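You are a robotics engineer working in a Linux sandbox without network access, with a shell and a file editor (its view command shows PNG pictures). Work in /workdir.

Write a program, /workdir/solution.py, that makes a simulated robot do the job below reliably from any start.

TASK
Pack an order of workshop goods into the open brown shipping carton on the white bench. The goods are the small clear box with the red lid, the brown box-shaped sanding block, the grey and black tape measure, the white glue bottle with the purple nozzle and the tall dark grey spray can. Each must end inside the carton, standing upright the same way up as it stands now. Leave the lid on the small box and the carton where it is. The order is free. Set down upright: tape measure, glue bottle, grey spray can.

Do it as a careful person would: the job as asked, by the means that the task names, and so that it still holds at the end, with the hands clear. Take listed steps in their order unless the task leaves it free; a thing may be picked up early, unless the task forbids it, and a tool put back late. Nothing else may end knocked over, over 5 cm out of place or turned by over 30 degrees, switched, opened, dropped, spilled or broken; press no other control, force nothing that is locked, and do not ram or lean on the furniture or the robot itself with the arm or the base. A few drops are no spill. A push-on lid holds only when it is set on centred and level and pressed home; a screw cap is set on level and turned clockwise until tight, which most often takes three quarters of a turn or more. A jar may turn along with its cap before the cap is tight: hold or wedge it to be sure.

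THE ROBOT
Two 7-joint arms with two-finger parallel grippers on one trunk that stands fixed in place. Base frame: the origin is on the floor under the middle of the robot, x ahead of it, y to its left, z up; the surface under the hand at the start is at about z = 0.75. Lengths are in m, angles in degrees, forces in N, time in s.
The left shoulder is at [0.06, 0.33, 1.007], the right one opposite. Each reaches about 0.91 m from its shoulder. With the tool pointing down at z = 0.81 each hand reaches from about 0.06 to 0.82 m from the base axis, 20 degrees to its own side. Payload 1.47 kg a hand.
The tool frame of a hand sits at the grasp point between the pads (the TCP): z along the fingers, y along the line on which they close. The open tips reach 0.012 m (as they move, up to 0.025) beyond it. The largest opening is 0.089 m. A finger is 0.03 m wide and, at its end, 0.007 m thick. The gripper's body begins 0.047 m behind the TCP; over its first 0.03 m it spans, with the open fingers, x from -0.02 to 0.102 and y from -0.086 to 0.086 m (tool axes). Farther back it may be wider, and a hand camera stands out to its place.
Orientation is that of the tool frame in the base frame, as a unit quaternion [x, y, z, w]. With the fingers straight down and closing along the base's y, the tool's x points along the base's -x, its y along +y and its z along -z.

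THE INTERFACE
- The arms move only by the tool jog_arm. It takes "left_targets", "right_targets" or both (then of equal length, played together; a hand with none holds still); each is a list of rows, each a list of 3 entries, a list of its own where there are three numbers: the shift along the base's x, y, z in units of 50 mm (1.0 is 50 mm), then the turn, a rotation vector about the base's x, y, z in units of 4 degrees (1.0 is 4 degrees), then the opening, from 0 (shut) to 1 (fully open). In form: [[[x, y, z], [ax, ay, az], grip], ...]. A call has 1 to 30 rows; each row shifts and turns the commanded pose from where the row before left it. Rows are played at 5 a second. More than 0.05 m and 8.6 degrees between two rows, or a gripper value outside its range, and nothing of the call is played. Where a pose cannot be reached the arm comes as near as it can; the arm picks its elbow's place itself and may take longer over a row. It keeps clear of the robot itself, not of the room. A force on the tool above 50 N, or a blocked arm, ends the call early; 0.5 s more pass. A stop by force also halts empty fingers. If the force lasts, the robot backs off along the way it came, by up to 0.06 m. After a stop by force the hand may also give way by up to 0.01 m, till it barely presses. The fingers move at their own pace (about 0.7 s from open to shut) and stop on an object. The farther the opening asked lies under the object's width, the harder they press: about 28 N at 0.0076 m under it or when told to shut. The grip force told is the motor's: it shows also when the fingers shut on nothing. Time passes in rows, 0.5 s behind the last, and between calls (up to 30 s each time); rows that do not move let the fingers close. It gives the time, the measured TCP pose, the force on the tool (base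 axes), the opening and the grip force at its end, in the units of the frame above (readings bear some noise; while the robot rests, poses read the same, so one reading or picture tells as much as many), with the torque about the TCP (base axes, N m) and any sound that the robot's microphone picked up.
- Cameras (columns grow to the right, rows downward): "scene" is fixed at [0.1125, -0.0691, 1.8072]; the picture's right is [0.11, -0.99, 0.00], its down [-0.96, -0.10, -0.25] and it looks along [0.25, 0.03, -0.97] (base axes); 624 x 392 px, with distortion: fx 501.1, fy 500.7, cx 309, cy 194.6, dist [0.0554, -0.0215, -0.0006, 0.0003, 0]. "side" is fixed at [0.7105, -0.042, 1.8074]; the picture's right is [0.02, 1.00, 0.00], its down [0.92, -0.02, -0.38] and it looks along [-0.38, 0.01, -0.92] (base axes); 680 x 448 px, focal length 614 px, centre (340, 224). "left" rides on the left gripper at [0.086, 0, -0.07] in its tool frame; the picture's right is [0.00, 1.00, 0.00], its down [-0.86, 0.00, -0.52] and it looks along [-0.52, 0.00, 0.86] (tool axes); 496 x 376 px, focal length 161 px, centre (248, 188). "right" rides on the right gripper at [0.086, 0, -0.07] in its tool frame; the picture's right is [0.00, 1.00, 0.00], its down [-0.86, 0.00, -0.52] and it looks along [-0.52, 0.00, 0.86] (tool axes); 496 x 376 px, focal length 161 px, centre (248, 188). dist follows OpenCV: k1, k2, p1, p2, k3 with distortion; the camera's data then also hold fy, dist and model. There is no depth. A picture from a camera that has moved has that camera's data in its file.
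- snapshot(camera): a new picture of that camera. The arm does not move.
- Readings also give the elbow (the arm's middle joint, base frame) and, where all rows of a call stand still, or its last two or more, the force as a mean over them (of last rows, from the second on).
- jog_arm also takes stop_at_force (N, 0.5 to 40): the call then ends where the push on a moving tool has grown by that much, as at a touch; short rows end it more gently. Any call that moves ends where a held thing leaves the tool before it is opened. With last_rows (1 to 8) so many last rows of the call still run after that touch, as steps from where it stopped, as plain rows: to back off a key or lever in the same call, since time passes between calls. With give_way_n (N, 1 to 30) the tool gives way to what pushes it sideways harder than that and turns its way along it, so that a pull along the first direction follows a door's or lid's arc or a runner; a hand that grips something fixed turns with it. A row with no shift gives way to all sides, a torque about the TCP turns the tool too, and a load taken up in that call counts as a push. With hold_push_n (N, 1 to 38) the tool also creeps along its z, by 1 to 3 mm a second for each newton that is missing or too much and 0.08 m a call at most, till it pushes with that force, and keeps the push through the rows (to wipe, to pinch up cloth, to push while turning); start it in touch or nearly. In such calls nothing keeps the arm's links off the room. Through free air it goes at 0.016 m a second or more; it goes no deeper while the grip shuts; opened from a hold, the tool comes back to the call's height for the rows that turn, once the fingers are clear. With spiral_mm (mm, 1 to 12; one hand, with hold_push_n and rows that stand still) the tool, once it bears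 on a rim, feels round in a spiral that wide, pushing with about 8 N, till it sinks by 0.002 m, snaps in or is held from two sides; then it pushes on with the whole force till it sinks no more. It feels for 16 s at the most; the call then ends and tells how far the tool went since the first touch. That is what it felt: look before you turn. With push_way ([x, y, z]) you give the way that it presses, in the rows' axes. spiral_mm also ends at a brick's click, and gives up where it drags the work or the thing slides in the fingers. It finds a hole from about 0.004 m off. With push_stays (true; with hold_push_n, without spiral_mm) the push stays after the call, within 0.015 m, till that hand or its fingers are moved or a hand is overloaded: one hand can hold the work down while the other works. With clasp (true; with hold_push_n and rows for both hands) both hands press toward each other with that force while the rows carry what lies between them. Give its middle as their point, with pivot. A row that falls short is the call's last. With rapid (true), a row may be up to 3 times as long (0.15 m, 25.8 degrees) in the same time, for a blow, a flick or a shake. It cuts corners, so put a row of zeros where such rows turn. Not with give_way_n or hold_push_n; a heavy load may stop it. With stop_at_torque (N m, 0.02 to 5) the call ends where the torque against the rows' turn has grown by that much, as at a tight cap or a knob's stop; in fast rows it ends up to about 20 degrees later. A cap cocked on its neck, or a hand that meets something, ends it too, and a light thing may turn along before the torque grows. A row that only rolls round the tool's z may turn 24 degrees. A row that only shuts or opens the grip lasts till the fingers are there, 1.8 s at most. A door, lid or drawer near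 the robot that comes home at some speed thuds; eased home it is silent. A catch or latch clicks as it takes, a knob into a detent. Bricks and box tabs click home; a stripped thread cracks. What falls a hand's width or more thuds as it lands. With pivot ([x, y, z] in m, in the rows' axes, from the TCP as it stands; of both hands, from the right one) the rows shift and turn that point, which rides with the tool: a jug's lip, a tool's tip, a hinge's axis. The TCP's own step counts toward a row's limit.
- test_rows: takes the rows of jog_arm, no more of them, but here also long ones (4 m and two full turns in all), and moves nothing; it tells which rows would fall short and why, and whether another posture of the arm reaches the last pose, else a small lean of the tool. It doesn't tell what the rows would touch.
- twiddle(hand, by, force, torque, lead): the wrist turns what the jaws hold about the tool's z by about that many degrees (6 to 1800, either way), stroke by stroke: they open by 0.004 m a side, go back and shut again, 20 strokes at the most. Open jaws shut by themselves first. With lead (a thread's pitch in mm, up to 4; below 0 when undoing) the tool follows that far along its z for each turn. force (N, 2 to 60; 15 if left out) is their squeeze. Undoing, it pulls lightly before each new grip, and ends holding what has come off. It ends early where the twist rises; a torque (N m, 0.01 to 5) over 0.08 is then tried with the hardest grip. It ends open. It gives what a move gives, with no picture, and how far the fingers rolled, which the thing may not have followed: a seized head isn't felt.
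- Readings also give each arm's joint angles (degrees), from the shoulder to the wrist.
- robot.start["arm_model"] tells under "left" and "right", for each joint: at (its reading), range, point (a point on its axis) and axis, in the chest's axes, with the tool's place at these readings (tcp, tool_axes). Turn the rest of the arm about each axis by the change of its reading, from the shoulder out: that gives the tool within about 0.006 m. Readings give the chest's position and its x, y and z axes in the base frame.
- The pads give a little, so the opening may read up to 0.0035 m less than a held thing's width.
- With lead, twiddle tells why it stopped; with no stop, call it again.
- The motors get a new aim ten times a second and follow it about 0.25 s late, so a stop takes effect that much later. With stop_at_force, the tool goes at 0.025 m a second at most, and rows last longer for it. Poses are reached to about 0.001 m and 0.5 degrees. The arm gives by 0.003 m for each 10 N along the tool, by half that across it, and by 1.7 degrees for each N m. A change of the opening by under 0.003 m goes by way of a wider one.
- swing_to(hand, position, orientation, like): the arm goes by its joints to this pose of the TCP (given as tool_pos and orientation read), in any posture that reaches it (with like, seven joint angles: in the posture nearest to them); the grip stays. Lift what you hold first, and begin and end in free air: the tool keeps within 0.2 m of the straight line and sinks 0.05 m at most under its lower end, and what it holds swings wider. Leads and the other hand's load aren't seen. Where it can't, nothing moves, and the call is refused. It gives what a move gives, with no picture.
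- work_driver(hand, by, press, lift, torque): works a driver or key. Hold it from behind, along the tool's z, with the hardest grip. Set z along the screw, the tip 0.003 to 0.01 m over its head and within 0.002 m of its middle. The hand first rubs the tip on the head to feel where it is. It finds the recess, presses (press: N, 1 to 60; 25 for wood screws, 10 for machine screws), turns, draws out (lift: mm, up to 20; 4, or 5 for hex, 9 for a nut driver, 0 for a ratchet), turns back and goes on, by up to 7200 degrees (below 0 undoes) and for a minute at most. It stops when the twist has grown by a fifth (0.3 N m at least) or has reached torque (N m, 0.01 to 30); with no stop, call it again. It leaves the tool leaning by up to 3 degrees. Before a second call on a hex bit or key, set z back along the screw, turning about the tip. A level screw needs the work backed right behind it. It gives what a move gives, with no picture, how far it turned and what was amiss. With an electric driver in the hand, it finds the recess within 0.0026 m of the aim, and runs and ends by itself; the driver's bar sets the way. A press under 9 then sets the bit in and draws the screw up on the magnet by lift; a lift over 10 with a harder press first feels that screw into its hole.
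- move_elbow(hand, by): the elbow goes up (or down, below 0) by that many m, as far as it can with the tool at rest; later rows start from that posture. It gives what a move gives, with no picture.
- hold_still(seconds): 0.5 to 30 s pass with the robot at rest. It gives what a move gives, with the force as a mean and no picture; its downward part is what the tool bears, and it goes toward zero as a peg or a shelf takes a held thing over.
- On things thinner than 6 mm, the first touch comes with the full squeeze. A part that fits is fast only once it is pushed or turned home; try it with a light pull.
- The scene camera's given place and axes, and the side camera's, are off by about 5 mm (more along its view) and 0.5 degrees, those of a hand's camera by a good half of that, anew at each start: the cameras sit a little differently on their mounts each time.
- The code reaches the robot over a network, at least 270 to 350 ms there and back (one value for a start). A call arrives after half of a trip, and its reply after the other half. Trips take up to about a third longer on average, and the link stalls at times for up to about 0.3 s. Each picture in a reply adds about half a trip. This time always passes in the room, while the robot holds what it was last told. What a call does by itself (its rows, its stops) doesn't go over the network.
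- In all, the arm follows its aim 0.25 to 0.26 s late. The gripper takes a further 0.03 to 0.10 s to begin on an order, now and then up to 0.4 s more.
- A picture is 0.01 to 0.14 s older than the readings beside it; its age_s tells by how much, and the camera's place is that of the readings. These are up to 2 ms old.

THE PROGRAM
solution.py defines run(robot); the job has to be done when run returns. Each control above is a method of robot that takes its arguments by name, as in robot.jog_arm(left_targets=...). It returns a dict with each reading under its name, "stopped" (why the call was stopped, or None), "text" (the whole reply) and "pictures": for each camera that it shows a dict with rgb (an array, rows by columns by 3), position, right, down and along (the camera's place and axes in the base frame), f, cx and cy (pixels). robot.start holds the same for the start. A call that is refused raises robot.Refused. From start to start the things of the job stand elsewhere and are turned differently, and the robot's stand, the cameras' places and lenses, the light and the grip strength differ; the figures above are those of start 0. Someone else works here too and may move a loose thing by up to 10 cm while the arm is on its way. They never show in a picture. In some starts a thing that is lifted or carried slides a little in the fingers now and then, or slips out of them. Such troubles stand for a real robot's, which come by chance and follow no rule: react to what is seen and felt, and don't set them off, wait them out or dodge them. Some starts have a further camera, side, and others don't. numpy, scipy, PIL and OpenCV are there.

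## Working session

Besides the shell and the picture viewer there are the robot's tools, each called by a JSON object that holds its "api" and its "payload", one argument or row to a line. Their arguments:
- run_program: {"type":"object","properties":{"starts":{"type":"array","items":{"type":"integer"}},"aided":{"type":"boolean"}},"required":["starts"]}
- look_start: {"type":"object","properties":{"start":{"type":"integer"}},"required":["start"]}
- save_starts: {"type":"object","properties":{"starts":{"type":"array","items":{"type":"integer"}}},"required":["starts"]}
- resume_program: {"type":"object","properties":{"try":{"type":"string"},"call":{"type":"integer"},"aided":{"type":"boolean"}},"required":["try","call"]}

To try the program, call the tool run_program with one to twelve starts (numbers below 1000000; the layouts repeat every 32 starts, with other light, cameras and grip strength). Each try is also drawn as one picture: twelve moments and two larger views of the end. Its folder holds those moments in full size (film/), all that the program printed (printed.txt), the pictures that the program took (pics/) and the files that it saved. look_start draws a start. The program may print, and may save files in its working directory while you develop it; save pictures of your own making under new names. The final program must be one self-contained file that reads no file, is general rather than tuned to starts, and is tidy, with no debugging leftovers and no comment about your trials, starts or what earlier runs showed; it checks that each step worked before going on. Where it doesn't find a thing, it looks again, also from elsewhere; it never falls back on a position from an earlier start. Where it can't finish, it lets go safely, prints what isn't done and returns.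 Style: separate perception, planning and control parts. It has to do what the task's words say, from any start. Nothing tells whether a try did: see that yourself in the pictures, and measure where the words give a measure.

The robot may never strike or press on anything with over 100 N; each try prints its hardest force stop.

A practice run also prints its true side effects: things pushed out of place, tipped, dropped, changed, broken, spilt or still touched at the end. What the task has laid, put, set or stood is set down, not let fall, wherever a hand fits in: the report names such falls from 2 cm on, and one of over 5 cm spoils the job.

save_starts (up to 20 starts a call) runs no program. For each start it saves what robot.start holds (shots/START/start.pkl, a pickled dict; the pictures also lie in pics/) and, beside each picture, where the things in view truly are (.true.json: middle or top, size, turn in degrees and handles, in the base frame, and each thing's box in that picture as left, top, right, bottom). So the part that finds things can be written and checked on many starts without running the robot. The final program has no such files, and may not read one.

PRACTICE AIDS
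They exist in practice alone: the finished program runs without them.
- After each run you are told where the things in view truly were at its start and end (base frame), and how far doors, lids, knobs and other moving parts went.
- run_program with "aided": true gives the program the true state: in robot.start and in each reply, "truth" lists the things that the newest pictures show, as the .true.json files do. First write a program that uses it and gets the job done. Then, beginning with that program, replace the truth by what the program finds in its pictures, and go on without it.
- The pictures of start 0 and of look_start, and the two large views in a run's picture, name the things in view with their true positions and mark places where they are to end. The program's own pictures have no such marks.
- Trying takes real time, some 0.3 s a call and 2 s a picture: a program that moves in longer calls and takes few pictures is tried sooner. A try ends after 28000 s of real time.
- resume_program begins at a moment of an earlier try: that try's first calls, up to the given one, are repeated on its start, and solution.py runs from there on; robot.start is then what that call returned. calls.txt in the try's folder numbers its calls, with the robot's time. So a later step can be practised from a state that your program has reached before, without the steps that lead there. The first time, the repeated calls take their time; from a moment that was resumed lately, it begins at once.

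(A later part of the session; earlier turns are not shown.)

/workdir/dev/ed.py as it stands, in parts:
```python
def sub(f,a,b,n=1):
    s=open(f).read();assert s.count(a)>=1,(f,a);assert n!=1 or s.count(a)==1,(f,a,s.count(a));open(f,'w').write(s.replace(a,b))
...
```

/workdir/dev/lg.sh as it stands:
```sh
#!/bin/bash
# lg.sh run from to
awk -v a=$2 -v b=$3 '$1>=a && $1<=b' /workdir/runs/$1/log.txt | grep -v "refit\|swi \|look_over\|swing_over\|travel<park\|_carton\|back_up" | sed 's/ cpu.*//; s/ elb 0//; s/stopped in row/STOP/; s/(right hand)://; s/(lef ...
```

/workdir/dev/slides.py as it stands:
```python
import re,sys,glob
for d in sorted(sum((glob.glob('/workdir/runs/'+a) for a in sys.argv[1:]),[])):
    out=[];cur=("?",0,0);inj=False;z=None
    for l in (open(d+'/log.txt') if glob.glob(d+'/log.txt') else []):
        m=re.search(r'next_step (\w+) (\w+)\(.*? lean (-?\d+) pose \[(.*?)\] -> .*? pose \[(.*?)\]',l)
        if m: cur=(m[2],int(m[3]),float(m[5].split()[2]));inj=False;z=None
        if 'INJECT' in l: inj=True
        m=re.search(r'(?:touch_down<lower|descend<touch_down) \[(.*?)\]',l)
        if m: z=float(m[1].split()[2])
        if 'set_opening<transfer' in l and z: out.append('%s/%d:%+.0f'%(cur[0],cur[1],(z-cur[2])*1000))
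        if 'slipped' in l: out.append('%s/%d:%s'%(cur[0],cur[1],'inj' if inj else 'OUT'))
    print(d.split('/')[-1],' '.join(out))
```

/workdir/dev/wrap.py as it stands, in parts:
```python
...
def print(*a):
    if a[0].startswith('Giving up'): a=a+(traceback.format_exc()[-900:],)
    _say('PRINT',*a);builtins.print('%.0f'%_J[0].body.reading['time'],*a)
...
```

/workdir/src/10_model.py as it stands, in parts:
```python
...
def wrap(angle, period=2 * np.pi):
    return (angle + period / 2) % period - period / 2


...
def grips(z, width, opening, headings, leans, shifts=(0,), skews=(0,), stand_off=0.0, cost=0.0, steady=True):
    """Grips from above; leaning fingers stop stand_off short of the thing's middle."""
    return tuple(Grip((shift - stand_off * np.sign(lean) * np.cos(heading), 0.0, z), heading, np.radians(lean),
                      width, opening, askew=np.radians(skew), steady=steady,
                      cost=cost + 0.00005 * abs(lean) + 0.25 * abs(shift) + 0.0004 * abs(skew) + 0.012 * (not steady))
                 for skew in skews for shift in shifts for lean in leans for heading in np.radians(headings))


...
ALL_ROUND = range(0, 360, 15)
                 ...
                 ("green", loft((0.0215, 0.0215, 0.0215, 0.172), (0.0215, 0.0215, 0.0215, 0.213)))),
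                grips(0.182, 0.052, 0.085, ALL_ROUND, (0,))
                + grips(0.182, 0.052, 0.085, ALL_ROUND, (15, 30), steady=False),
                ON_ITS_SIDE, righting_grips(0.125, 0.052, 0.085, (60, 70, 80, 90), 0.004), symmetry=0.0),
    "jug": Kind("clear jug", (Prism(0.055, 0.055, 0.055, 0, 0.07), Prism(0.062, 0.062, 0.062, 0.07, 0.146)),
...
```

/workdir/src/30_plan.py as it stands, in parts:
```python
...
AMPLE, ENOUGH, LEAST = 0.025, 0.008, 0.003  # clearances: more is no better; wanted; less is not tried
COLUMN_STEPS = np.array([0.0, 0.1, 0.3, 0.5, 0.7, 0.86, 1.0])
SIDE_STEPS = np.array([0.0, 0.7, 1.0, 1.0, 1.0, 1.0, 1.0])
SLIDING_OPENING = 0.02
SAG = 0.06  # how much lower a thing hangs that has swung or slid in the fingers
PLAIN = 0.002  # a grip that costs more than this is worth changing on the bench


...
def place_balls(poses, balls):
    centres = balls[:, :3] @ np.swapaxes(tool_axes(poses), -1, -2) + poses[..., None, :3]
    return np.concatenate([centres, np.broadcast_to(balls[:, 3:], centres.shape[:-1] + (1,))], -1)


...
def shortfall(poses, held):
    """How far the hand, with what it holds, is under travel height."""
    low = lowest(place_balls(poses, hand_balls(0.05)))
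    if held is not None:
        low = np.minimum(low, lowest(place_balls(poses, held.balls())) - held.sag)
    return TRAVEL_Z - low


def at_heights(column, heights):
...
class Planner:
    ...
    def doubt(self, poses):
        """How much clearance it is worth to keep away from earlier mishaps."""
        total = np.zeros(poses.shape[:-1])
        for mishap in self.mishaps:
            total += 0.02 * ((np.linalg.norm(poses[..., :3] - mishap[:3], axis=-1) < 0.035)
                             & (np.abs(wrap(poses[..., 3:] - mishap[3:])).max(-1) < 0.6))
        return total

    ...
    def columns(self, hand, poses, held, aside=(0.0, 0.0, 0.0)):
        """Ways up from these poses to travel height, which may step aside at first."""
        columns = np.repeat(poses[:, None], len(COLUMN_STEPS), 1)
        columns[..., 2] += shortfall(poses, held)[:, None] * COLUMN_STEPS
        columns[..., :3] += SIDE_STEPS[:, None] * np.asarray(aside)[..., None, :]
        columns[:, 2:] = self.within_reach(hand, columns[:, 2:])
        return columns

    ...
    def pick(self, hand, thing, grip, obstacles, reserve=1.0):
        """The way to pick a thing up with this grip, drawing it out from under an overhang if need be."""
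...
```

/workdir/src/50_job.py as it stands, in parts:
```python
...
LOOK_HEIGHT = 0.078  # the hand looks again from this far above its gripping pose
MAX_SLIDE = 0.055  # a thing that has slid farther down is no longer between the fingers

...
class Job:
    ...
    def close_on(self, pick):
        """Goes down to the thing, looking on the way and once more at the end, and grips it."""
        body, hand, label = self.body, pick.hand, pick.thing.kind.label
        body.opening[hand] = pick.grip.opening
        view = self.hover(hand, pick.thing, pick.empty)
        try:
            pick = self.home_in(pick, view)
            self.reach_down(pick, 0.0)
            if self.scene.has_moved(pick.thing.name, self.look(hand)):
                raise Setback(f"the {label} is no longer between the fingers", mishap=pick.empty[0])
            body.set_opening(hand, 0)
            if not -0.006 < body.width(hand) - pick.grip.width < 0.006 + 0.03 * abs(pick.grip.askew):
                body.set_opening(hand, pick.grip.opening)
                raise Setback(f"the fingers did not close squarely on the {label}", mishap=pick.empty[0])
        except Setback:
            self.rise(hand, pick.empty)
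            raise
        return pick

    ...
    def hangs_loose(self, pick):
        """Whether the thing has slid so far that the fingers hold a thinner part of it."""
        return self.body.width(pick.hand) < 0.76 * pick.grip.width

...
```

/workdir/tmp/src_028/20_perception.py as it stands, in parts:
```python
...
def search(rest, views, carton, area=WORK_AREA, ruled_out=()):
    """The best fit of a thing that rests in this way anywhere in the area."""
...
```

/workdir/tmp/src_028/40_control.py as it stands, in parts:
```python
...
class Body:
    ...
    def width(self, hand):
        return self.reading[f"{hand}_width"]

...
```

```bash
cd /workdir; dev/lg.sh 029_start60 318 560 190
```

```text
318 pic 25 right transfer<take<pack
318 next_step right can(0.518,0.042,0)[e 2,0,0] room 25 lean 0 pose [ 0.518 0.042 0.932 -2.094 0. ] -> right can(0.674,-0.311,33)[e 158,-353,0] room 8 lean 0 pose [ 0.674 -0.311 0.938 3.715 
328 jog r travel<hover [0.475 0.009 1.197] [-120. 0.] w 0.0849 F [0.2, 0.1, -0.3] 
330 pic 26 right hover<close_on<transfer
330 nearby can(0.517,0.040,0)[e 1,-2,0] q0.53 c0.8
330 jog r reach_down<home_in [0.518 0.04 1.011] [-120. -0.] w 0.0849 F [0.6, 0.3, -0.2] 
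340 pic 27 right home_in<close_on<transfer
340 nearby can(0.517,0.042,0)[e 1,0,0] q0.56 c0.8
340 jog r reach_down<close_on [0.517 0.042 0.932] [-120. -0.] w 0.0849 F [-0.1, -0.4, 0.1] 
345 pic 28 right close_on<transfer<take
345 has_moved False can(0.517,0.041,0)[e 1,-1,0] q0.65 c0.8
345 jog r set_opening<close_on [0.516 0.042 0.932] [-120. 0.] w 0.0522 F [-0.9, 0.8, -0.2] 
348 dip 0.21
348 dip 0.21
348 jog r rise<lift [0.517 0.041 0.989] [-120. 0.] w 0.0522 F [0.3, -0.8, -3.7] 
349 jog r travel<lift [ 0.469 -0.02 0.986] [-120. -0.] w 0.0522 F [0.1, 0.4, -2.9] 
351 jog r rise<lift [ 0.471 -0.019 1.197] [-120. 0.] w 0.0522 F [-0.4, -0.7, -2.9] 
354 jog r travel<set_down [ 0.595 -0.315 1.196] [-147. -0.] w 0.0522 F [0.4, -0.8, -3.2] elb 1 
358 pic 29 right place_is_free<set_down<transfer
358 jog r touch_down<lower [ 0.635 -0.311 1.152] [-147. -0.] w 0.0522 F [0.2, -0.7, -2.9] elb 1 STOP 9 force
362 jog r touch_down<lower [ 0.636 -0.312 1.152] [-147. 0.] w 0.0522 F [0.0, 1.1, -1.9] elb 1 STOP 6 force
364 jog r rise<set_down [ 0.596 -0.312 1.196] [-147. 0.] w 0.0522 F [0.4, 0.3, -2.2] elb 1 
366 jog r travel<set_down [ 0.596 -0.313 1.198] [-10. -0.] w 0.0522 F [0.4, -0.5, -2.4] 
373 jog r travel<set_down [ 0.596 -0.314 1.197] [33. -0.] w 0.0522 F [-0.8, -0.3, -1.8] 
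376 pic 30 right place_is_free<set_down<transfer
376 jog r touch_down<lower [ 0.636 -0.312 1.152] [33. 0.] w 0.0519 F [-1.1, 0.4, -2.9] elb 1 STOP 9 force
380 jog r touch_down<lower [ 0.635 -0.312 1.152] [33. -0.] w 0.0519 F [-0.2, 0.0, -2.4] elb 1 STOP 5 force
382 jog r rise<set_down [ 0.594 -0.313 1.197] [33. 0.] w 0.0512 F [-0.6, -0.1, -2.4] 
384 jog r travel<set_down [ 0.599 -0.313 1.197] [153. 0.] w 0.0512 F [1.3, 0.3, -2.5] elb 2 
390 pic 31 right place_is_free<set_down<transfer
390 jog r touch_down<lower [ 0.629 -0.313 1.159] [153. -0.] w 0.0512 F [-0.3, 0.2, -3.5] elb 2 STOP 9 force
394 jog r touch_down<lower [ 0.629 -0.312 1.159] [153. 0.] w 0.0512 F [0.5, -0.4, -2.7] elb 2 STOP 4 force
396 jog r rise<set_down [ 0.594 -0.312 1.197] [153. -0.] w 0.0512 F [-0.6, -0.3, -4.0] elb 2 
398 jog r travel<set_down [ 0.599 -0.313 1.197] [16. 0.] w 0.0512 F [0.0, 0.4, -2.9] 
405 jog r travel<set_down [ 0.599 -0.312 1.198] [-27. 0.] w 0.0512 F [0.3, 0.0, -3.0] 
408 pic 32 right place_is_free<set_down<transfer
408 jog r touch_down<lower [ 0.63 -0.314 1.159] [-27. 0.] w 0.0512 F [-0.6, -0.4, -2.6] STOP 9 force
412 jog r touch_down<lower [ 0.631 -0.312 1.159] [-27. 0.] w 0.0512 F [-0.5, -0.3, -3.1] STOP 4 force
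413 jog r rise<set_down [ 0.595 -0.314 1.196] [-27. -0.] w 0.0512 F [-0.7, 0.4, -3.7] 
415 jog r rise<travel [ 0.529 -0.314 1.256] [-27. -0.] w 0.0512 F [0.6, -0.7, -2.6] 
417 jog r travel<put_back [ 0.469 -0.02 1.197] [-120. 0.] w 0.0512 F [-0.9, 0.2, -2.5] 
423 jog r touch_down<lower [ 0.471 -0.021 0.954] [-120. 0.] w 0.0512 F [-0.4, -0.6, -3.0] 
434 jog r touch_down<lower [ 0.469 -0.02 0.939] [-120. -0.] w 0.0512 F [-0.5, 0.4, -2.3] STOP 15 force
438 jog r touch_down<lower [ 0.47 -0.019 0.939] [-120. 0.] w 0.0512 F [-0.3, -0.2, -1.9] STOP 4 force
439 jog r set_opening<transfer [ 0.47 -0.019 0.939] [-120. 0.] w 0.0666 F [0.0, -0.2, 0.1] 
441 jog r rise<transfer [ 0.47 -0.021 1.198] [-120. -0.] w 0.0666 F [0.0, -0.1, -0.7] 
444 pic 33 right transfer<take<pack
444 next_step right can(0.470,-0.019,0)[e -0,1,0] room 25 lean 0 pose [ 0.47 -0.019 0.932 1.833 0. ] -> right can(0.695,-0.326,-87)[e 225,-306,0] room 6 lean 0 pose [ 0.695 -0.326 0.938 1.62
451 jog r travel<hover [ 0.469 -0.019 1.197] [105. 0.] w 0.0848 F [-0.2, 0.0, -0.5] 
452 pic 34 right hover<close_on<transfer
452 nearby can(0.472,-0.027,0)[e 2,-7,0] q0.56 c0.7
452 jog r reach_down<home_in [ 0.473 -0.026 1.011] [105. 0.] w 0.0848 F [0.3, -1.1, 0.1] 
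462 pic 35 right home_in<close_on<transfer
462 nearby can(0.471,-0.021,0)[e 1,-1,0] q0.65 c0.8
462 jog r reach_down<close_on [ 0.47 -0.023 0.932] [105. 0.] w 0.0848 F [-0.1, -0.4, -0.6] 
468 pic 36 right close_on<transfer<take
468 has_moved False can(0.471,-0.021,0)[e 1,-1,0] q0.74 c0.8
468 jog r set_opening<close_on [ 0.47 -0.023 0.933] [105. 0.] w 0.0519 F [1.0, -0.3, -0.4] 
470 jog r rise<lift [ 0.47 -0.021 1.196] [105. -0.] w 0.0519 F [-0.1, 0.0, -2.7] 
473 jog r travel<set_down [ 0.599 -0.326 1.197] [93. 0.] w 0.0519 F [0.5, 0.0, -3.4] elb 1 
477 pic 37 right place_is_free<set_down<transfer
477 jog r touch_down<lower [ 0.632 -0.325 1.155] [93. -0.] w 0.0519 F [0.5, -0.6, -0.2] elb 1 STOP 9 force
481 jog r touch_down<lower [ 0.633 -0.327 1.155] [93. 0.] w 0.0519 F [0.0, -0.1, -2.0] elb 1 STOP 4 force
483 jog r rise<set_down [ 0.595 -0.327 1.197] [93. -0.] w 0.0519 F [-0.5, -0.1, -2.7] elb 1 
485 jog r travel<set_down [ 0.596 -0.325 1.198] [-45. -0.] w 0.0519 F [0.6, -0.6, -2.6] elb 2 
492 jog r travel<set_down [ 0.596 -0.326 1.197] [-87. -0.] w 0.0515 F [0.2, 0.2, -3.1] elb 3 
494 pic 38 right place_is_free<set_down<transfer
494 nearby tape(0.790,-0.147,72)[e 4,-3,9] q0.51 c1.0
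494 jog r touch_down<lower [ 0.631 -0.325 1.155] [-87. -0.] w 0.0515 F [0.2, -0.1, -1.6] elb 3 STOP 8 force
499 jog r touch_down<lower [ 0.633 -0.326 1.155] [-87. -0.] w 0.0515 F [-0.4, 0.4, -2.2] elb 3 STOP 6 force
501 jog r rise<set_down [ 0.595 -0.327 1.197] [-87. 0.] w 0.0515 F [-0.8, -0.9, -2.8] elb 3 
502 jog r travel<set_down [ 0.598 -0.327 1.197] [-117. -0.] w 0.0515 F [-0.2, 0.3, -2.7] elb 3 
505 pic 39 right place_is_free<set_down<transfer
505 jog r touch_down<lower [ 0.632 -0.327 1.155] [-117. -0.] w 0.0515 F [-0.3, -0.5, -1.3] elb 3 STOP 9 force
509 jog r touch_down<lower [ 0.633 -0.326 1.155] [-117. -0.] w 0.0515 F [0.0, 0.9, -2.5] elb 3 STOP 5 force
511 jog r rise<set_down [ 0.597 -0.326 1.196] [-117. 0.] w 0.0515 F [-0.1, -0.2, -2.6] elb 3 
513 jog r travel<set_down [ 0.596 -0.326 1.197] [20. -0.] w 0.0515 F [0.0, -0.1, -2.8] elb 1 
520 jog r travel<set_down [ 0.597 -0.327 1.197] [63. -0.] w 0.0515 F [-1.5, 0.4, -2.8] elb 1 
523 pic 40 right place_is_free<set_down<transfer
523 jog r touch_down<lower [ 0.633 -0.327 1.155] [63. -0.] w 0.0515 F [0.7, 0.4, -2.8] elb 1 STOP 9 force
527 jog r touch_down<lower [ 0.633 -0.327 1.155] [63. -0.] w 0.0515 F [-0.1, -0.3, -2.1] elb 1 STOP 5 force
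529 jog r rise<set_down [ 0.596 -0.327 1.196] [63. 0.] w 0.0515 F [-1.0, -0.3, -3.6] elb 1 
531 jog r rise<travel [ 0.531 -0.325 1.258] [63. 0.] w 0.0515 F [-0.6, 0.0, -3.1] 
533 jog r travel<put_back [ 0.471 -0.023 1.195] [105. 0.] w 0.0515 F [0.2, 0.7, -1.9] elb 1 
537 jog r touch_down<lower [ 0.471 -0.022 0.954] [105. 0.] w 0.0515 F [-0.5, -0.3, -3.2] elb 1 
547 jog r touch_down<lower [ 0.471 -0.021 0.935] [105. 0.] w 0.0515 F [0.3, 0.6, -2.5] elb 1 STOP 16 force
552 jog r set_opening<transfer [ 0.471 -0.021 0.935] [105. 0.] w 0.0673 F [-0.3, -0.3, 0.5] elb 1 
553 jog r rise<transfer [ 0.469 -0.021 1.198] [105. -0.] w 0.0673 F [0.5, 0.2, -1.3] elb 1 
556 pic 41 right transfer<take<pack
556 next_step right can(0.471,-0.021,0)[e 1,-2,0] room 25 lean 0 pose [ 0.471 -0.021 0.932 2.618 0. ] -> right can(0.685,-0.326,-57)[e 215,-307,0] room 3 lean 0 pose [ 0.685 -0.326 0.938 2.1
560 jog r travel<hover [ 0.471 -0.021 1.197] [150. 0.] w 0.0856 F [-0.4, 0.0, 0.7] 
```

```bash
cd /workdir; cp -r src tmp/src_029; cat dev/ed.py; cat dev/tplan.py; dev/lg.sh 029_start62 345 380 170; dev/lg.sh 029_start67 440 476 170
```

```text
def sub(f,a,b,n=1):
    s=open(f).read();assert s.count(a)>=1,(f,a);assert n!=1 or s.count(a)==1,(f,a,s.count(a));open(f,'w').write(s.replace(a,b))
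def between(f,a,b,new):
    s=open(f).read();i=s.index(a);j=s.index(b,i);open(f,'w').write(s[:i]+new+s[j:])
M,S,P,C,J=['/workdir/src/%s.py'%n for n in('10_model','20_perception','30_plan','40_control','50_job')]
import pickle,json,glob,time,sys
for f in ('10_model','20_perception','30_plan'): exec(open(f'/workdir/src/{f}.py').read())
NM={'peg box':'box','sanding block':'block','tape measure':'tape','glue bottle':'glue','grey primer can':'can','carton':'carton','lid':'box','measuring jug':'jug','latex dish':'dish'}
def truth(s):
    W={}
    for f in glob.glob(f'/workdir/shots/{s}/pics/*.true.json'):
        for t in json.load(open(f))['things']:
            if t['name'] in NM:
                c=t.get('centre',t.get('top'));W[NM[t['name']]]=standing(NM[t['name']],c[0],c[1],0.75,np.radians(t['yaw']))
    if 'jug' in W: W['jug']=replace(W['jug'],origin=W['jug'].origin+[-.013,.007,0])
    return W
def places_of(W):
    PL=grid((0.31,-0.36,.75),(0.55,0.44,.75),0.02);edge=W['jug'].origin[1]+0.22 if 'jug' in W else 0.46
    r=np.min([PL[:,0]-0.265,0.64-PL[:,0],min(edge,0.47)-PL[:,1],PL[:,1]+0.43,W['carton'].kind.solids[0].side_distance(W['carton'].to_own(PL))+0.02],axis=0)
    return np.c_[PL,r][r>0.04]
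def sim(P,W,limit=9):
    out=[]
    for i in range(limit):
        wait=[n for n in GOODS if not(W[n].upright and lies_in(W['carton'],W[n].origin))]
        if not wait: return out
        PL=places_of(W);t=P.next_step(W,wait,PL)
        if not t: return out+['STUCK']
        if isinstance(t,Slide):
            sh=(t.last[0]-t.first[0])[:3];n=t.thing.name;out.append('SLIDE %s %s lean %.0f'%(n,sh[:2].round(3),np.degrees(t.first[0,4])));W[n]=replace(t.thing,origin=t.thing.origin+sh);continue
        pk,put=t;n=pk.thing.name
        r=room_for(P.swept(put.hand,put.loaded[None],in_hand(n,put.grip),release_opening(put.grip))[0],others(W,n))[0]
        d=P.dip(pk,put,others(W,n));st=None if d>DIPS[-1] else P.staging(W,pk,put,PL);rad=lambda m:100*(PL[:,3]-np.linalg.norm(PL[:,:2]-m.thing.origin[:2],axis=1)).max()
        if KINDS[n].falls and d<0.1: out.append('[%.0f%s]'%(rad(pk),'>%.0f'%rad(st) if st else ''))
        ok=P.route(pk.hand,pk.loaded[-1],put.loaded[-1],in_hand(n,pk.grip))[1]
        out.append('%s%s%s(%.0f,%.0f,%d°)%s'%(n,'' if pk.hand=='right' else '/L','' if lies_in(W['carton'],put.thing.origin) else '>bench',pk.room*1000,r*1000,round(np.degrees(pk.grip.lean))+(1000 if n=='glue' and pk.grip.point[2]==0.1 else 0)*np.sign(pk.grip.lean),('' if ok else '!route')+('!SAG' if not pk.grip.steady else '')));W[n]=put.thing
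    return out+['LOOP']
def planner(s): st=pickle.load(open(f'/workdir/shots/{s}/start.pkl','rb'));return Planner({h:ArmModel(st,h) for h in HANDS})
if __name__=='__main__':
  for s in sys.argv[1:]:
    t0=time.time();print(s,*sim(planner(s),truth(s)),'%.0fs'%(time.time()-t0),flush=True)
345 dip 0.21
345 dip 0.21
345 jog r rise<lift [0.424 0.048 0.985] [165. -0.] w 0.043 F [0.5, -0.6, -3.7] 
347 jog r travel<lift [0.452 0.02 0.989] [165. 0.] w 0.043 F [0.4, -0.2, -2.9] 
349 jog r rise<lift [0.45 0.021 1.196] [165. 0.] w 0.043 F [-0.8, 0.2, -3.7] 
352 jog r travel<set_down [ 0.586 -0.228 1.198] [165. -0.] w 0.043 F [-0.4, 1.1, -1.8] 
355 pic 29 right place_is_free<set_down<transfer
355 nearby tape(0.650,-0.090,-5)[e 0,1,24] q0.42 c0.8
355 jog r touch_down<lower [ 0.595 -0.225 1.072] [166. -0.] w 0.043 F [-1.7, -0.5, -1.7] elb 1 STOP 17 force
363 jog r touch_down<lower [ 0.595 -0.225 1.063] [166. 0.] w 0.043 F [-1.8, 1.4, -2.2] elb 1 STOP 10 force
365 jog r touch_down<lower [ 0.595 -0.225 1.063] [165. -0.] w 0.043 F [-1.3, 1.4, -2.2] elb 1 STOP 4 force
367 jog r rise<set_down [ 0.587 -0.228 1.197] [166. -0.] w 0.043 F [-0.3, 0.1, -1.5] elb 1 
369 jog r travel<set_down [ 0.587 -0.228 1.199] [28. 0.] w 0.0 F [0.1, -0.3, -0.3] elb 2 STOP 30 the held thing left the tool; the comm
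377 PRINT Looking again: the spray can slipped out of the fingers.
440 jog r set_opening<transfer [ 0.696 -0.257 0.859] [-50. 30.] w 0.0567 F [-0.1, -0.6, -0.2] elb 7 
441 jog r rise<transfer [ 0.696 -0.258 1.115] [-50. 30.] w 0.0567 F [-0.4, 0.5, 0.3] elb 4 
444 pic 37 right transfer<take<pack
444 next_step right can(0.375,0.063,0)[e -2,-2,0] room 25 lean 0 pose [0.375 0.063 0.932 2.356 0. ] -> right can(0.589,-0.155,-50)[e 212,-220,0] room 20 lean 0 pose [ 0.5
451 jog r travel<hover [0.376 0.062 1.197] [135. 0.] w 0.0848 F [0.8, -0.1, -0.2] 
453 pic 38 right hover<close_on<transfer
453 nearby can(0.382,0.059,0)[e 5,-6,0] q0.51 c0.7
453 jog r reach_down<home_in [0.382 0.058 1.011] [135. 0.] w 0.0848 F [0.3, -0.2, -0.9] 
462 pic 39 right home_in<close_on<transfer
462 nearby can(0.376,0.065,0)[e -1,-0,0] q0.52 c0.8
462 jog r reach_down<close_on [0.377 0.065 0.931] [135. 0.] w 0.0848 F [-0.3, 1.0, 0.1] elb 1 
468 pic 40 right close_on<transfer<take
468 has_moved False can(0.376,0.065,0)[e -1,-0,0] q0.62 c0.8
468 jog r set_opening<close_on [0.377 0.066 0.931] [135. 0.] w 0.052 F [-0.3, -0.4, -0.4] elb 1 
470 dip 0.21
470 dip 0.21
470 jog r rise<lift [0.375 0.065 0.986] [135. -0.] w 0.0438 F [-0.3, 1.3, -2.4] 
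473 jog r travel<lift [0.451 0.019 0.992] [135. 0.] w 0.0 F [-0.9, -0.4, 5.4] 
475 PRINT Looking again: the spray can slipped out of the fingers.
475 jog r rise<travel [0.449 0.019 1.035] [135. 0.] w 0.089 F [0.6, -0.7, 0.1] 
```

```bash
cd /workdir; python3 dev/slides.py '01[5-9]*' '02*' | grep -o "[a-z]*/-\?[0-9]*:[^ ]*" | python3 -c "
import sys,collections
D=collections.defaultdict(list)
for l in sys.stdin:
    k,v=l.strip().split(':');D[k].append(v)
for k in sorted(D):
    v=[x for x in D[k] if x!='inj'];s=sorted(int(x) for x in v if x!='OUT' and int(x)>4)
    print(k,len(v),'OUT',v.count('OUT'),s)
"; python3 dev/slides.py '02[0-8]*'; cat dev/show.py
```

```text
block/-30 1 OUT 1 []
block/0 56 OUT 2 [5, 6, 6, 7, 8, 9, 11, 11, 11, 11, 15, 16, 19, 20, 85]
block/15 9 OUT 1 [5]
block/30 4 OUT 1 []
block/45 3 OUT 1 []
box/0 70 OUT 0 []
can/-60 2 OUT 0 [5]
can/0 41 OUT 10 [5, 13, 18, 36]
can/15 18 OUT 2 [5]
can/30 19 OUT 3 [5, 6, 7, 7]
can/60 3 OUT 1 []
can/70 1 OUT 1 []
glue/-35 27 OUT 5 [5, 7, 46]
glue/0 4 OUT 0 [6]
glue/15 7 OUT 0 [7, 11]
glue/30 47 OUT 13 [5, 9]
glue/45 4 OUT 1 []
glue/60 2 OUT 0 []
glue/70 2 OUT 0 []
tape/-15 5 OUT 0 []
tape/-30 2 OUT 0 [24]
tape/-45 1 OUT 0 []
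tape/0 44 OUT 7 [5, 6, 6, 6, 7, 7, 8, 8, 45]
tape/15 5 OUT 0 [5, 8]
tape/30 13 OUT 1 [5, 13]
tape/55 1 OUT 1 []
tape/57 1 OUT 0 []
tape/65 2 OUT 0 []
020_start15 box/0:+0 block/0:+1 tape/15:+8 glue/-35:OUT glue/-35:OUT glue/60:+3 glue/-35:+1 can/0:OUT can/0:OUT can/0:+5
020_start25 box/0:+1 box/0:+1 block/0:+0 tape/0:+6 glue/-35:OUT can/15:+3 glue/70:-2 glue/0:+6
020_start39 box/0:+0 block/0:+0 tape/30:+0 glue/45:+1 can/0:+1
020_start4 box/0:+1 block/0:+1 tape/30:+1 tape/0:+0 glue/30:+1 glue/15:+0 can/0:+0
020_start57 box/0:+2 box/0:+1 block/0:+0 tape/30:+2 glue/-35:+1 can/15:+2
020_start7 box/0:+0 block/0:+9 tape/30:+0 glue/30:+5 can/30:OUT can/30:+2
021_start6 
022_start18 box/0:+0 block/0:+8 tape/30:+5 glue/15:+3 can/30:+7
022_start29 box/0:+2 block/0:+7 tape/0:+1 glue/-35:+5 can/30:+5
023_start38 box/0:+1 block/0:+4 tape/57:-6 tape/0:+1 glue/30:OUT glue/-35:+3 can/15:+2
024_start38 
025_start19 box/0:+2 block/0:+1 tape/0:+0 glue/30:+0 can/0:+0
025_start23 box/0:-1 block/0:+1 tape/0:+1 glue/-35:+0 can/0:-1
025_start30 box/0:+2 block/0:+0 tape/0:+0 glue/45:+0 can/15:+0
025_start42 box/0:+1 block/0:+85 block/15:-2 tape/0:+45 glue/30:-7 can/30:OUT block/-30:OUT glue/-35:+1 tape/-30:+24 can/-60:+5 glue/30:+4 can/30:+4
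025_start44 box/0:+1 block/0:+0 tape/0:+1 glue/30:+0 can/0:+1
025_start45 box/0:+1 block/0:+2 tape/0:+1 glue/30:+0 can/15:OUT can/15:+1
025_start49 box/0:+1 block/0:+5 tape/0:OUT tape/55:OUT tape/65:+1 tape/0:+5 glue/30:OUT glue/30:OUT glue/30:OUT glue/30:+2 can/15:+0
026_start40 box/0:+1 block/15:+0 tape/0:+0 glue/30:+0 can/15:+0
026_start42 box/0:+1 block/0:+2 tape/0:+3 glue/30:+0 can/0:+1
026_start43 box/0:+1 block/0:+15 tape/30:+4 glue/30:+1 can/15:+2
026_start47 box/0:+1 block/30:+1 tape/15:+1 glue/-35:+2 can/0:+1
026_start50 box/0:+1 block/0:+0 tape/30:+0 glue/30:+0 can/30:+0
026_start52 box/0:+1 block/15:+1 tape/-15:+0 glue/-35:+2 can/15:+4
026_start53 box/0:+0 block/0:+11 tape/0:+3 glue/30:OUT glue/60:+1 glue/30:OUT glue/-35:OUT glue/30:+0 can/30:OUT
026_start58 box/0:+3 block/15:+1 block/0:+1 tape/0:-1 glue/-35:+1 can/15:+0
027_start33 box/0:-5 box/0:+1 block/0:inj tape/0:+7 glue/15:+3 glue/30:+3 can/15:+0
027_start37 box/0:-5 box/0:+0 block/0:+1 tape/30:+0 glue/-35:-5 glue/30:+0 can/0:inj
027_start41 box/0:-5 box/0:+1 block/0:+0 tape/0:inj glue/-35:-5 glue/30:+1 can/30:+0
027_start48 box/0:-3 box/0:+2 block/0:+1 tape/0:+0 glue/30:-5 glue/30:+1 can/30:inj
028_start35 block/15:OUT box/0:+1 block/15:inj block/0:+1 tape/0:+4 glue/30:+1 glue/-35:+3 can/15:OUT
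028_start37 box/0:+1 block/0:+1 tape/30:inj glue/-35:+1 can/0:inj can/0:+0 tape/30:+0
028_start51 box/0:+2 block/0:inj block/0:OUT block/0:+3 tape/0:OUT glue/-35:+1 can/0:+1
028_start54 box/0:+0 block/0:inj block/0:+3 tape/0:+0 glue/-35:inj can/30:-1
028_start55 box/0:+0 block/-30:inj block/0:+1 tape/0:+2 glue/45:inj can/0:+1
exec(open('/workdir/dev/lib2.py').read())
ims=[];R={}
for a in sys.argv[2:]:
    d,I=a.split(':')
    if d not in R: R[d]=Run(d,400)
    for i in I.split(','):
        im=R[d].pic(int(i))['rgb'].copy();cv2.putText(im,d[4:]+':'+i,(4,14),0,.5,(255,255,0),1);ims.append(im)
n=3 if len(ims)>4 else 2
while len(ims)%n: ims.append(ims[0]*0)
cv2.imwrite('/workdir/tmp/'+sys.argv[1]+'.png',np.vstack([np.hstack(ims[k:k+n]) for k in range(0,len(ims),n)])[...,::-1])
```

```bash
cd /workdir; cat > dev/widths.py <<'E'
import re,sys,glob
for d in sorted(sum((glob.glob('/workdir/runs/'+a) for a in sys.argv[2:]),[])):
    if not glob.glob(d+'/log.txt'): continue
    cur=None;W=[];z=None;inj=False
    for l in open(d+'/log.txt'):
        m=re.search(r'next_step (\w+) (\w+)\(.*? lean (-?\d+) pose \[(.*?)\] -> .*? pose \[(.*?)\]',l)
        if m: cur=(m[2],int(m[3]),float(m[5].split()[2]),float(m[4].split()[2]));W=[];z=None;inj=False
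        if 'INJECT' in l: inj=True
        m=re.search(r'^(\d+)\s+jog \w (\S+) \[(.*?)\] .*? w (\S+)',l)
        if m and cur:
            if 'set_opening<close_on' in m[2] or 'set_opening<grip' in m[2]: W=[];t0=None;w0=float(m[4]);on=True
            elif 'set_opening<transfer' in m[2]:
                if cur[0]==sys.argv[1] and W and (max(abs(w-w0) for _,_,w,_ in W)>0.0015 or z-cur[2]>0.009): print(d[-11:],cur[:2],'w0 %.1f'%(w0*1e3),'slid %+.0f'%((z-cur[2])*1000),*['%d:%s%.0f:%.1f'%(t-W[0][0],n[:2],100*h,w*1e3) for t,n,w,h in W][:9])
                cur=None
            elif 'w0' in dir() and float(m[4])<w0+0.004 and ('lift' in m[2] or 'set_down' in m[2] or 'lower' in m[2] or 'touch' in m[2] or 'put_back' in m[2] or 'transfer' in m[2] or 'rise<travel' in m[2]):
                z=float(m[3].split()[2]);W.append((int(m[1]),m[2],float(m[4]),z-cur[3]))
        if 'slipped' in l and cur and cur[0]==sys.argv[1] and not inj and W:
            k=[i for i,x in enumerate(W) if x[2]<0.006];W=W[:k[0]+1] if k else W
            print(d[-11:],cur[:2],'w0 %.1f'%(w0*1e3),'OUT',*['%d:%s%.0f:%.1f'%(t-W[0][0],n[:2],100*h,w*1e3) for t,n,w,h in W][-7:]);cur=None
E
for n in can glue tape; do python3 dev/widths.py $n '01[5-9]*' '02*' | cut -c1-200; done
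```

```text
016_start10 ('can', 70) w0 51.2 OUT 0:tr12:0.2
/018_start7 ('can', 0) w0 52.2 slid +36 0:tr25:52.2 4:tr26:52.2 11:tr26:51.6 18:to13:43.5 25:ba26:43.5 27:tr26:43.5 34:tr26:43.5 37:to4:43.5 48:ba26:43.5
/018_start7 ('can', 60) w0 50.9 OUT 0:tr25:50.9 4:tr35:50.9 9:to28:0.1
020_start15 ('can', 0) w0 51.7 OUT 0:ri15:0.0
020_start15 ('can', 0) w0 51.6 OUT 0:ri27:0.0
/020_start7 ('can', 30) w0 51.9 OUT 0:ri14:0.1
025_start42 ('can', 30) w0 51.9 OUT 0:ri26:0.0
025_start45 ('can', 15) w0 51.8 OUT 0:ri14:0.0
026_start53 ('can', 30) w0 52.2 OUT 0:ri26:0.2
028_start35 ('can', 15) w0 51.2 OUT 0:ri26:30.1 4:to26:0.0
029_start59 ('can', 0) w0 51.7 OUT 52:tr27:48.1 59:tr27:48.1 61:to23:48.1 65:to23:47.5 67:ri26:47.5 68:ri33:47.5 71:tr32:0.0
029_start59 ('can', 0) w0 52.1 slid +13 0:ri26:52.1 3:tr27:52.1 7:to22:52.1 11:to22:52.1 13:ri26:52.1 15:tr26:52.1 22:tr26:51.5 29:tr26:51.5 31:to22:51.5
029_start59 ('can', 0) w0 51.3 OUT 56:tr27:47.5 63:tr27:44.7 66:to24:44.7 69:to24:44.5 71:ri26:44.5 73:ri33:44.5 75:tr26:0.0
029_start60 ('can', 0) w0 52.1 OUT 0:ri26:0.0
029_start60 ('can', 0) w0 52.3 slid +18 0:ri26:52.3 4:tr26:52.3 9:to22:52.3 14:to22:52.3 16:ri26:52.3 18:tr27:52.3 25:tr27:52.3 28:to22:52.3 32:to22:52.3
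029_start60 ('can', 0) w0 52.0 OUT 0:ri16:0.2
029_start60 ('can', 0) w0 52.0 OUT 56:tr26:43.3 59:to25:43.3 62:to25:43.3 64:ri26:43.3 66:ri32:43.3 68:tr32:43.3 75:tr26:0.0
029_start60 ('can', 0) w0 51.6 OUT 0:ri24:0.2
029_start62 ('can', 0) w0 51.7 OUT 4:ri26:43.0 7:tr27:43.0 10:to14:43.0 18:to13:43.0 20:to13:43.0 22:ri26:43.0 24:tr27:0.0
029_start67 ('can', 0) w0 52.0 OUT 0:ri5:43.8 3:tr6:0.0
015_start25 ('glue', 30) w0 29.1 OUT 0:tr21:0.1
015_start25 ('glue', 15) w0 29.2 slid +11 0:tr25:29.2 3:tr25:29.2 7:to3:28.7 18:to2:28.7
016_start10 ('glue', 30) w0 29.2 OUT 0:tr25:29.2 4:tr26:0.0
016_start25 ('glue', 30) w0 29.1 OUT 0:tr18:0.1
016_start25 ('glue', 30) w0 29.3 OUT 0:tr17:0.1
016_start25 ('glue', 30) w0 29.1 OUT 0:tr25:29.1 4:tr25:0.0
/016_start7 ('glue', 30) w0 29.3 slid +9 0:tr25:29.3 3:tr25:29.3 10:to3:29.3 21:to2:29.3
018_start17 ('glue', 30) w0 28.9 OUT 0:tr14:0.0
018_start17 ('glue', 30) w0 29.3 OUT 0:tr20:0.0
018_start25 ('glue', 45) w0 41.4 OUT 0:tr16:0.0
020_start15 ('glue', -35) w0 41.1 OUT 0:ri16:0.0
020_start15 ('glue', -35) w0 41.0 OUT 0:ri26:41.0 3:tr26:0.0
020_start25 ('glue', -35) w0 43.6 OUT 0:ri26:0.1
022_start29 ('glue', -35) w0 42.9 slid +5 0:ri26:42.9 4:tr27:42.9 11:tr26:42.9 17:to3:41.3 28:to1:41.3 32:to1:41.3
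023_start38 ('glue', 30) w0 41.1 OUT 0:ri18:41.1 3:tr18:41.1 9:tr18:41.1 16:tr18:0.0
025_start49 ('glue', 30) w0 29.2 OUT 0:ri14:0.0
025_start49 ('glue', 30) w0 29.0 OUT 0:ri12:0.0
025_start49 ('glue', 30) w0 29.4 OUT 0:ri13:0.0
026_start52 ('glue', -35) w0 45.1 slid +2 0:ri26:44.9 3:tr26:44.9 9:to3:43.1 20:to1:43.1
026_start53 ('glue', 30) w0 41.3 OUT 0:ri26:0.0
026_start53 ('glue', 30) w0 42.0 OUT 0:ri26:0.1
026_start53 ('glue', -35) w0 41.6 OUT 88:tr27:28.5 95:tr26:28.5 97:to13:28.5 105:to13:28.5 106:ri26:28.5 108:tr26:8.3 113:to10:0.0
028_start35 ('glue', -35) w0 45.5 slid +3 0:ri26:45.1 4:tr26:45.1 8:to3:43.2 19:to1:43.2
029_start61 ('glue', -35) w0 41.4 OUT 0:ri26:41.4 4:tr26:0.0
029_start67 ('glue', -35) w0 46.6 slid +46 0:ri5:29.7 3:tr6:29.7 4:to5:29.7 6:to5:29.7
016_start25 ('tape', 30) w0 32.2 slid +13 0:tr25:32.2 3:tr25:32.2 10:tr26:32.2 17:to3:32.2 28:to2:32.2
/016_start7 ('tape', 30) w0 31.9 OUT 0:tr16:0.0
/016_start7 ('tape', 0) w0 32.0 OUT 0:tr26:0.0
018_start10 ('tape', 0) w0 32.1 OUT 0:tr18:0.0
018_start13 ('tape', 0) w0 32.1 OUT 0:tr18:0.0
018_start25 ('tape', 0) w0 32.2 OUT 0:tr12:0.1
018_start25 ('tape', 0) w0 32.0 OUT 0:tr25:32.0 3:tr25:0.3
025_start42 ('tape', 0) w0 31.8 slid +45 0:ri26:31.8 4:tr26:31.8 10:to12:31.8 17:to12:31.8 20:ri26:31.8 22:tr26:31.8 28:to11:31.8 37:to10:31.8 39:ri27:31.8
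025_start42 ('tape', -30) w0 32.2 slid +24 0:ri5:32.2 2:tr5:32.2 5:to2:32.2 9:to2:32.2
025_start49 ('tape', 0) w0 32.0 OUT 0:ri26:32.0 4:tr26:0.0
025_start49 ('tape', 55) w0 72.1 OUT 0:ri18:72.1 2:tr20:72.1 9:tr19:72.1 12:to6:0.2
028_start51 ('tape', 0) w0 31.8 OUT 0:ri19:0.0
```

```bash
cd /workdir; cat > dev/w2.py <<'E'
import re,sys,glob,collections
D=collections.defaultdict(list)
for d in sorted(sum((glob.glob('/workdir/runs/'+a) for a in sys.argv[1:]),[])):
    if not glob.glob(d+'/log.txt'): continue
    cur=None;W=None
    for l in open(d+'/log.txt'):
        m=re.search(r'next_step (\w+) (\w+)\(.*? lean (-?\d+) pose \[(.*?)\] -> .*? pose \[(.*?)\]',l)
        if m: cur=(m[2],int(m[3]));W=None
        m=re.search(r'^(\d+)\s+jog \w (\S+) \[(.*?)\] .*? w (\S+)',l)
        if m and cur:
            if 'set_opening<close_on' in m[2]: W=[float(m[4])]
            elif 'set_opening<transfer' in m[2] and W: D[cur[0]].append((W[0],min(W),d[-11:],cur[1]));W=None
            elif W: W.append(float(m[4]))
for k,v in D.items():
    print(k,len(v),'w0',sorted(collections.Counter(round(a*1000) for a,*_ in v).items()),[('%.1f>%.1f'%(a*1e3,b*1e3),d,l) for a,b,d,l in v if a-b>0.0012])
E
python3 dev/w2.py '02*'
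```

```text
box 47 w0 [(50, 47)] []
block 44 w0 [(62, 39), (63, 2), (64, 2), (67, 1)] [('64.3>61.9', '020_start15', 0), ('67.2>62.4', '026_start42', 0)]
tape 43 w0 [(32, 41), (72, 2)] []
glue 52 w0 [(29, 9), (30, 4), (41, 15), (42, 7), (43, 3), (44, 7), (45, 1), (46, 2), (47, 1), (65, 1), (66, 2)] [('43.5>42.0', '020_start15', -35), ('42.9>41.3', '022_start29', -35), ('45.1>43.1', '026_start52', -35), ('45.5>43.2', '028_start35', -35), ('46.6>29.7', '029_start67', -35)]
can 48 w0 [(51, 9), (52, 39)] [('52.1>44.0', '029_start59', 0), ('52.3>43.3', '029_start60', 0)]
```

```bash
cd /workdir; cat > /tmp/e.py <<'E'
exec(open('/workdir/dev/ed.py').read())
sub(M,'''                grips(0.182, 0.052, 0.085, ALL_ROUND, (0,))
                + grips(0.182, 0.052, 0.085, ALL_ROUND, (15, 30), steady=False),
''','''                grips(0.175, 0.052, 0.085, ALL_ROUND, (0,), cost=-0.005)
                + grips(0.175, 0.052, 0.085, ALL_ROUND, (15, 30), stand_off=0.006),
''')
sub(P,'COLUMN_STEPS = np.array([0.0, 0.1, 0.3, 0.5, 0.7, 0.86, 1.0])','COLUMN_STEPS = np.array([0.0, 0.1, 0.3, 0.5, 0.7, 0.91, 1.0])')
sub(P,'''SAG = 0.06  # how much lower a thing hangs that has swung or slid in the fingers
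''','''SAG = 0.06  # how much lower a thing hangs that has swung or slid in the fingers
DROOP = 0.03  # how much lower any lifted thing is taken to hang, so that it clears the carton's rim for certain
''')
sub(P,'''        if held is not None:
            balls = np.concatenate([balls, place_balls(columns, held.balls())], -2)
''','''        if held is not None:
            lower = columns.copy()
            lower[..., 2] -= np.clip(columns[..., 2] - columns[:, :1, 2], 0, DROOP)
            balls = np.concatenate([balls, place_balls(lower, held.balls())], -2)
''')
sub(P,'''            total += 0.02 * ((np.linalg.norm(poses[..., :3] - mishap[:3], axis=-1) < 0.035)
                             & (np.abs(wrap(poses[..., 3:] - mishap[3:])).max(-1) < 0.6))
''','''            alike = np.abs(wrap(poses[..., 3:] - mishap[3:])).max(-1) < 0.6
            total += (0.005 + 0.015 * alike) * (np.linalg.norm(poses[..., :3] - mishap[:3], axis=-1) < 0.035)
''')
sub(J,'''MAX_SLIDE = 0.055''','''PAD_GIVE = 0.0035  # the opening may read this much less than what lies between the pads
MAX_SLIDE = 0.055''')
sub(J,'if not -0.006 < body.width(hand)','if not -PAD_GIVE < body.width(hand)')
sub(J,'self.body.width(pick.hand) < 0.76 * pick.grip.width','self.body.width(pick.hand) < pick.grip.width - PAD_GIVE')
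E
python3 /tmp/e.py; sed -n '/^def grips/,/^def righting/p' src/10_model.py; (timeout 560 python3 dev/tplan.py 0 1 3 4 5 6 7 8 9 10 11 12 13 15 16 17 > tmp/tp1.txt &  timeout 560 python3 dev/tplan.py 18 19 20 21 22 23 24 25 26 27 28 29 30 31 46 > tmp/tp2.txt; wait); cat tmp/tp1.txt tmp/tp2.txt
```

```text
def grips(z, width, opening, headings, leans, shifts=(0,), skews=(0,), stand_off=0.0, cost=0.0, steady=True):
    """Grips from above; leaning fingers stop stand_off short of the thing's middle."""
    return tuple(Grip((shift - stand_off * np.sign(lean) * np.cos(heading), 0.0, z), heading, np.radians(lean),
                      width, opening, askew=np.radians(skew), steady=steady,
                      cost=cost + 0.00005 * abs(lean) + 0.25 * abs(shift) + 0.0004 * abs(skew) + 0.012 * (not steady))
                 for skew in skews for shift in shifts for lean in leans for heading in np.radians(headings))


def righting_grips(z, width, opening, leans, stand_off):
0 box(25,10,0°) block(25,16,0°) [14] tape(19,17,0°) [14>19] glue(25,19,1030°) [11>19] can(25,20,0°) 24s
1 box(25,10,0°) block(25,13,0°) [13] tape(25,16,0°) [17] glue(12,15,-1035°) [8>19] can(25,24,30°) 18s
3 box(25,10,0°) block>bench(24,46,15°)!SAG block(25,16,0°) [11>19] tape(25,18,0°) glue/L>bench(25,59,1030°) [15] glue(20,20,-1035°) [11>19] can(25,20,0°) 23s
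4 box(25,10,0°) block(20,12,0°) [9] tape/L>bench(12,59,30°) [17] tape(25,18,0°) glue/L>bench(25,35,1030°) [17] glue(25,17,0°) [12>19] can(25,17,0°) 23s
5 box(25,23,0°) block(10,12,0°) [8>17] tape(25,12,30°) [14] glue(25,14,1030°) [14>19] can(25,13,0°) 25s
6 box(25,16,0°) block(20,10,0°) [13>19] tape(25,13,0°) [9] glue/L>bench(25,33,1030°) [15>19] glue(25,20,-1035°) [11>19] can(25,22,0°) 33s
7 box(24,10,0°) block(25,16,0°) [15] tape(25,18,0°) [8>19] glue(25,20,-1035°) [14>19] can(25,20,0°) 27s
8 box(25,13,0°) block>bench(24,27,15°)!SAG block(25,12,0°) [16] tape(25,15,0°) [15>19] glue(25,19,-1035°) [12>18] can(25,18,15°) 25s
9 box(24,13,0°) block(24,12,0°) [6>15] tape(25,12,30°) [17] glue(25,15,-1035°) [14>19] can(25,20,30°) 23s
10 box(25,22,0°) block(22,6,15°) [17] tape(25,13,0°) [13>19] glue(25,17,1030°) [11>19] can(25,11,0°) 26s
11 box(25,13,0°) block(8,11,0°) [8] tape(25,12,30°) [9>17] glue(25,30,30°) [16>19] can(25,20,0°) 26s
12 box(25,10,0°) block(25,14,0°) [12>17] tape(25,18,0°) [15>17] glue(11,19,1030°) [12>19] can(25,20,0°) 27s
13 box(25,10,0°) block(25,16,0°) [8>19] tape(25,18,0°) [10>19] glue(25,16,-1035°) [12>19] can(25,18,0°) 25s
15 box(25,23,0°) block>bench(18,45,0°)!SAG block(25,7,0°) [11] tape/L>bench(8,98,-30°) [13] tape(25,13,0°) [12>19] glue(25,20,-1035°) [13>19] can(25,22,0°) 30s
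16 box(25,16,0°) block(15,10,0°) [7>15] tape(25,17,0°) [10>19] glue(25,15,15°) [8>19] can(25,22,30°) 22s
17 box(25,10,0°) block(25,12,0°) [11>19] tape(25,14,-30°) [11>19] glue(25,25,30°) [18] can(25,20,15°) 24s
18 box(25,23,0°) block(25,7,0°) [13>19] tape(25,13,0°) [10>19] glue(25,16,30°) [12>19] can(25,22,30°) 20s
19 box(25,13,0°) block/L>bench(25,41,0°) block(25,12,0°) [6>11] tape(25,15,0°) [8>19] glue(25,21,-1035°) [6>19] can(25,18,0°) 23s
20 box(25,10,0°) block>bench(12,34,45°) block(25,11,0°) [16>19] tape(16,9,-15°) [17] glue(25,21,-1035°) [16>19] can(25,24,30°) 17s
21 box(25,16,0°) SLIDE block [-0.047  0.009] lean -17 block(17,12,0°) [13>19] tape(25,16,0°) [11>19] glue(25,15,-1035°) [9>19] can(25,22,30°) 20s
22 box(25,16,0°) block(17,10,0°) [11] tape(25,15,0°) [16] glue(25,24,1045°) [11>19] can(25,22,30°) 20s
23 box(25,16,0°) block/L>bench(23,29,-30°) block(25,12,0°) [6] tape(22,17,0°) [9>19] glue(25,19,-1035°) [10>19] can(25,22,0°) 26s
24 box(25,23,0°) block/L>bench(25,40,0°) block(25,9,0°) tape/L>bench(21,39,-30°) [17] tape(25,13,0°) [13>19] glue(25,19,1030°) [5>19] can(25,22,0°) 31s
25 box(24,23,0°) SLIDE block [-0.028  0.08 ] lean -17 block(6,10,0°) [-0>15] tape(25,15,0°) [13] glue(15,17,1045°) [6>19] can(25,22,30°) 57s
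26 block(9,14,30°) box(25,10,0°) [12>16] tape(23,12,30°) [7] glue(25,20,-1035°) [18] can(25,25,0°) 43s
27 box(25,10,0°) block(25,12,0°) [15>19] tape(25,16,0°) [14] glue(16,18,-1035°) [10>19] can(25,17,15°) 22s
28 box(25,23,0°) block(22,12,0°) [9>19] tape(25,13,0°) [12>18] glue(25,18,-1035°) [12>19] can(25,14,15°) 26s
29 box(25,16,0°) block(21,9,0°) [10>19] tape(25,12,0°) [8] glue(25,24,1045°) [12>19] can(25,21,0°) 25s
30 box(25,16,0°) block(25,12,0°) [5] tape(25,17,0°) [14>19] glue(25,20,-1035°) [16>19] can(25,18,15°) 26s
31 box(25,13,0°) block(25,11,0°) [13] tape(25,11,15°) [13>19] glue(25,15,-1035°) [12>19] can(25,20,30°) 25s
46 box(25,16,0°) block(25,12,0°) [12>17] tape(25,17,0°) [7>17] glue(25,19,-1035°) [8>19] can(25,22,0°) 27s
```

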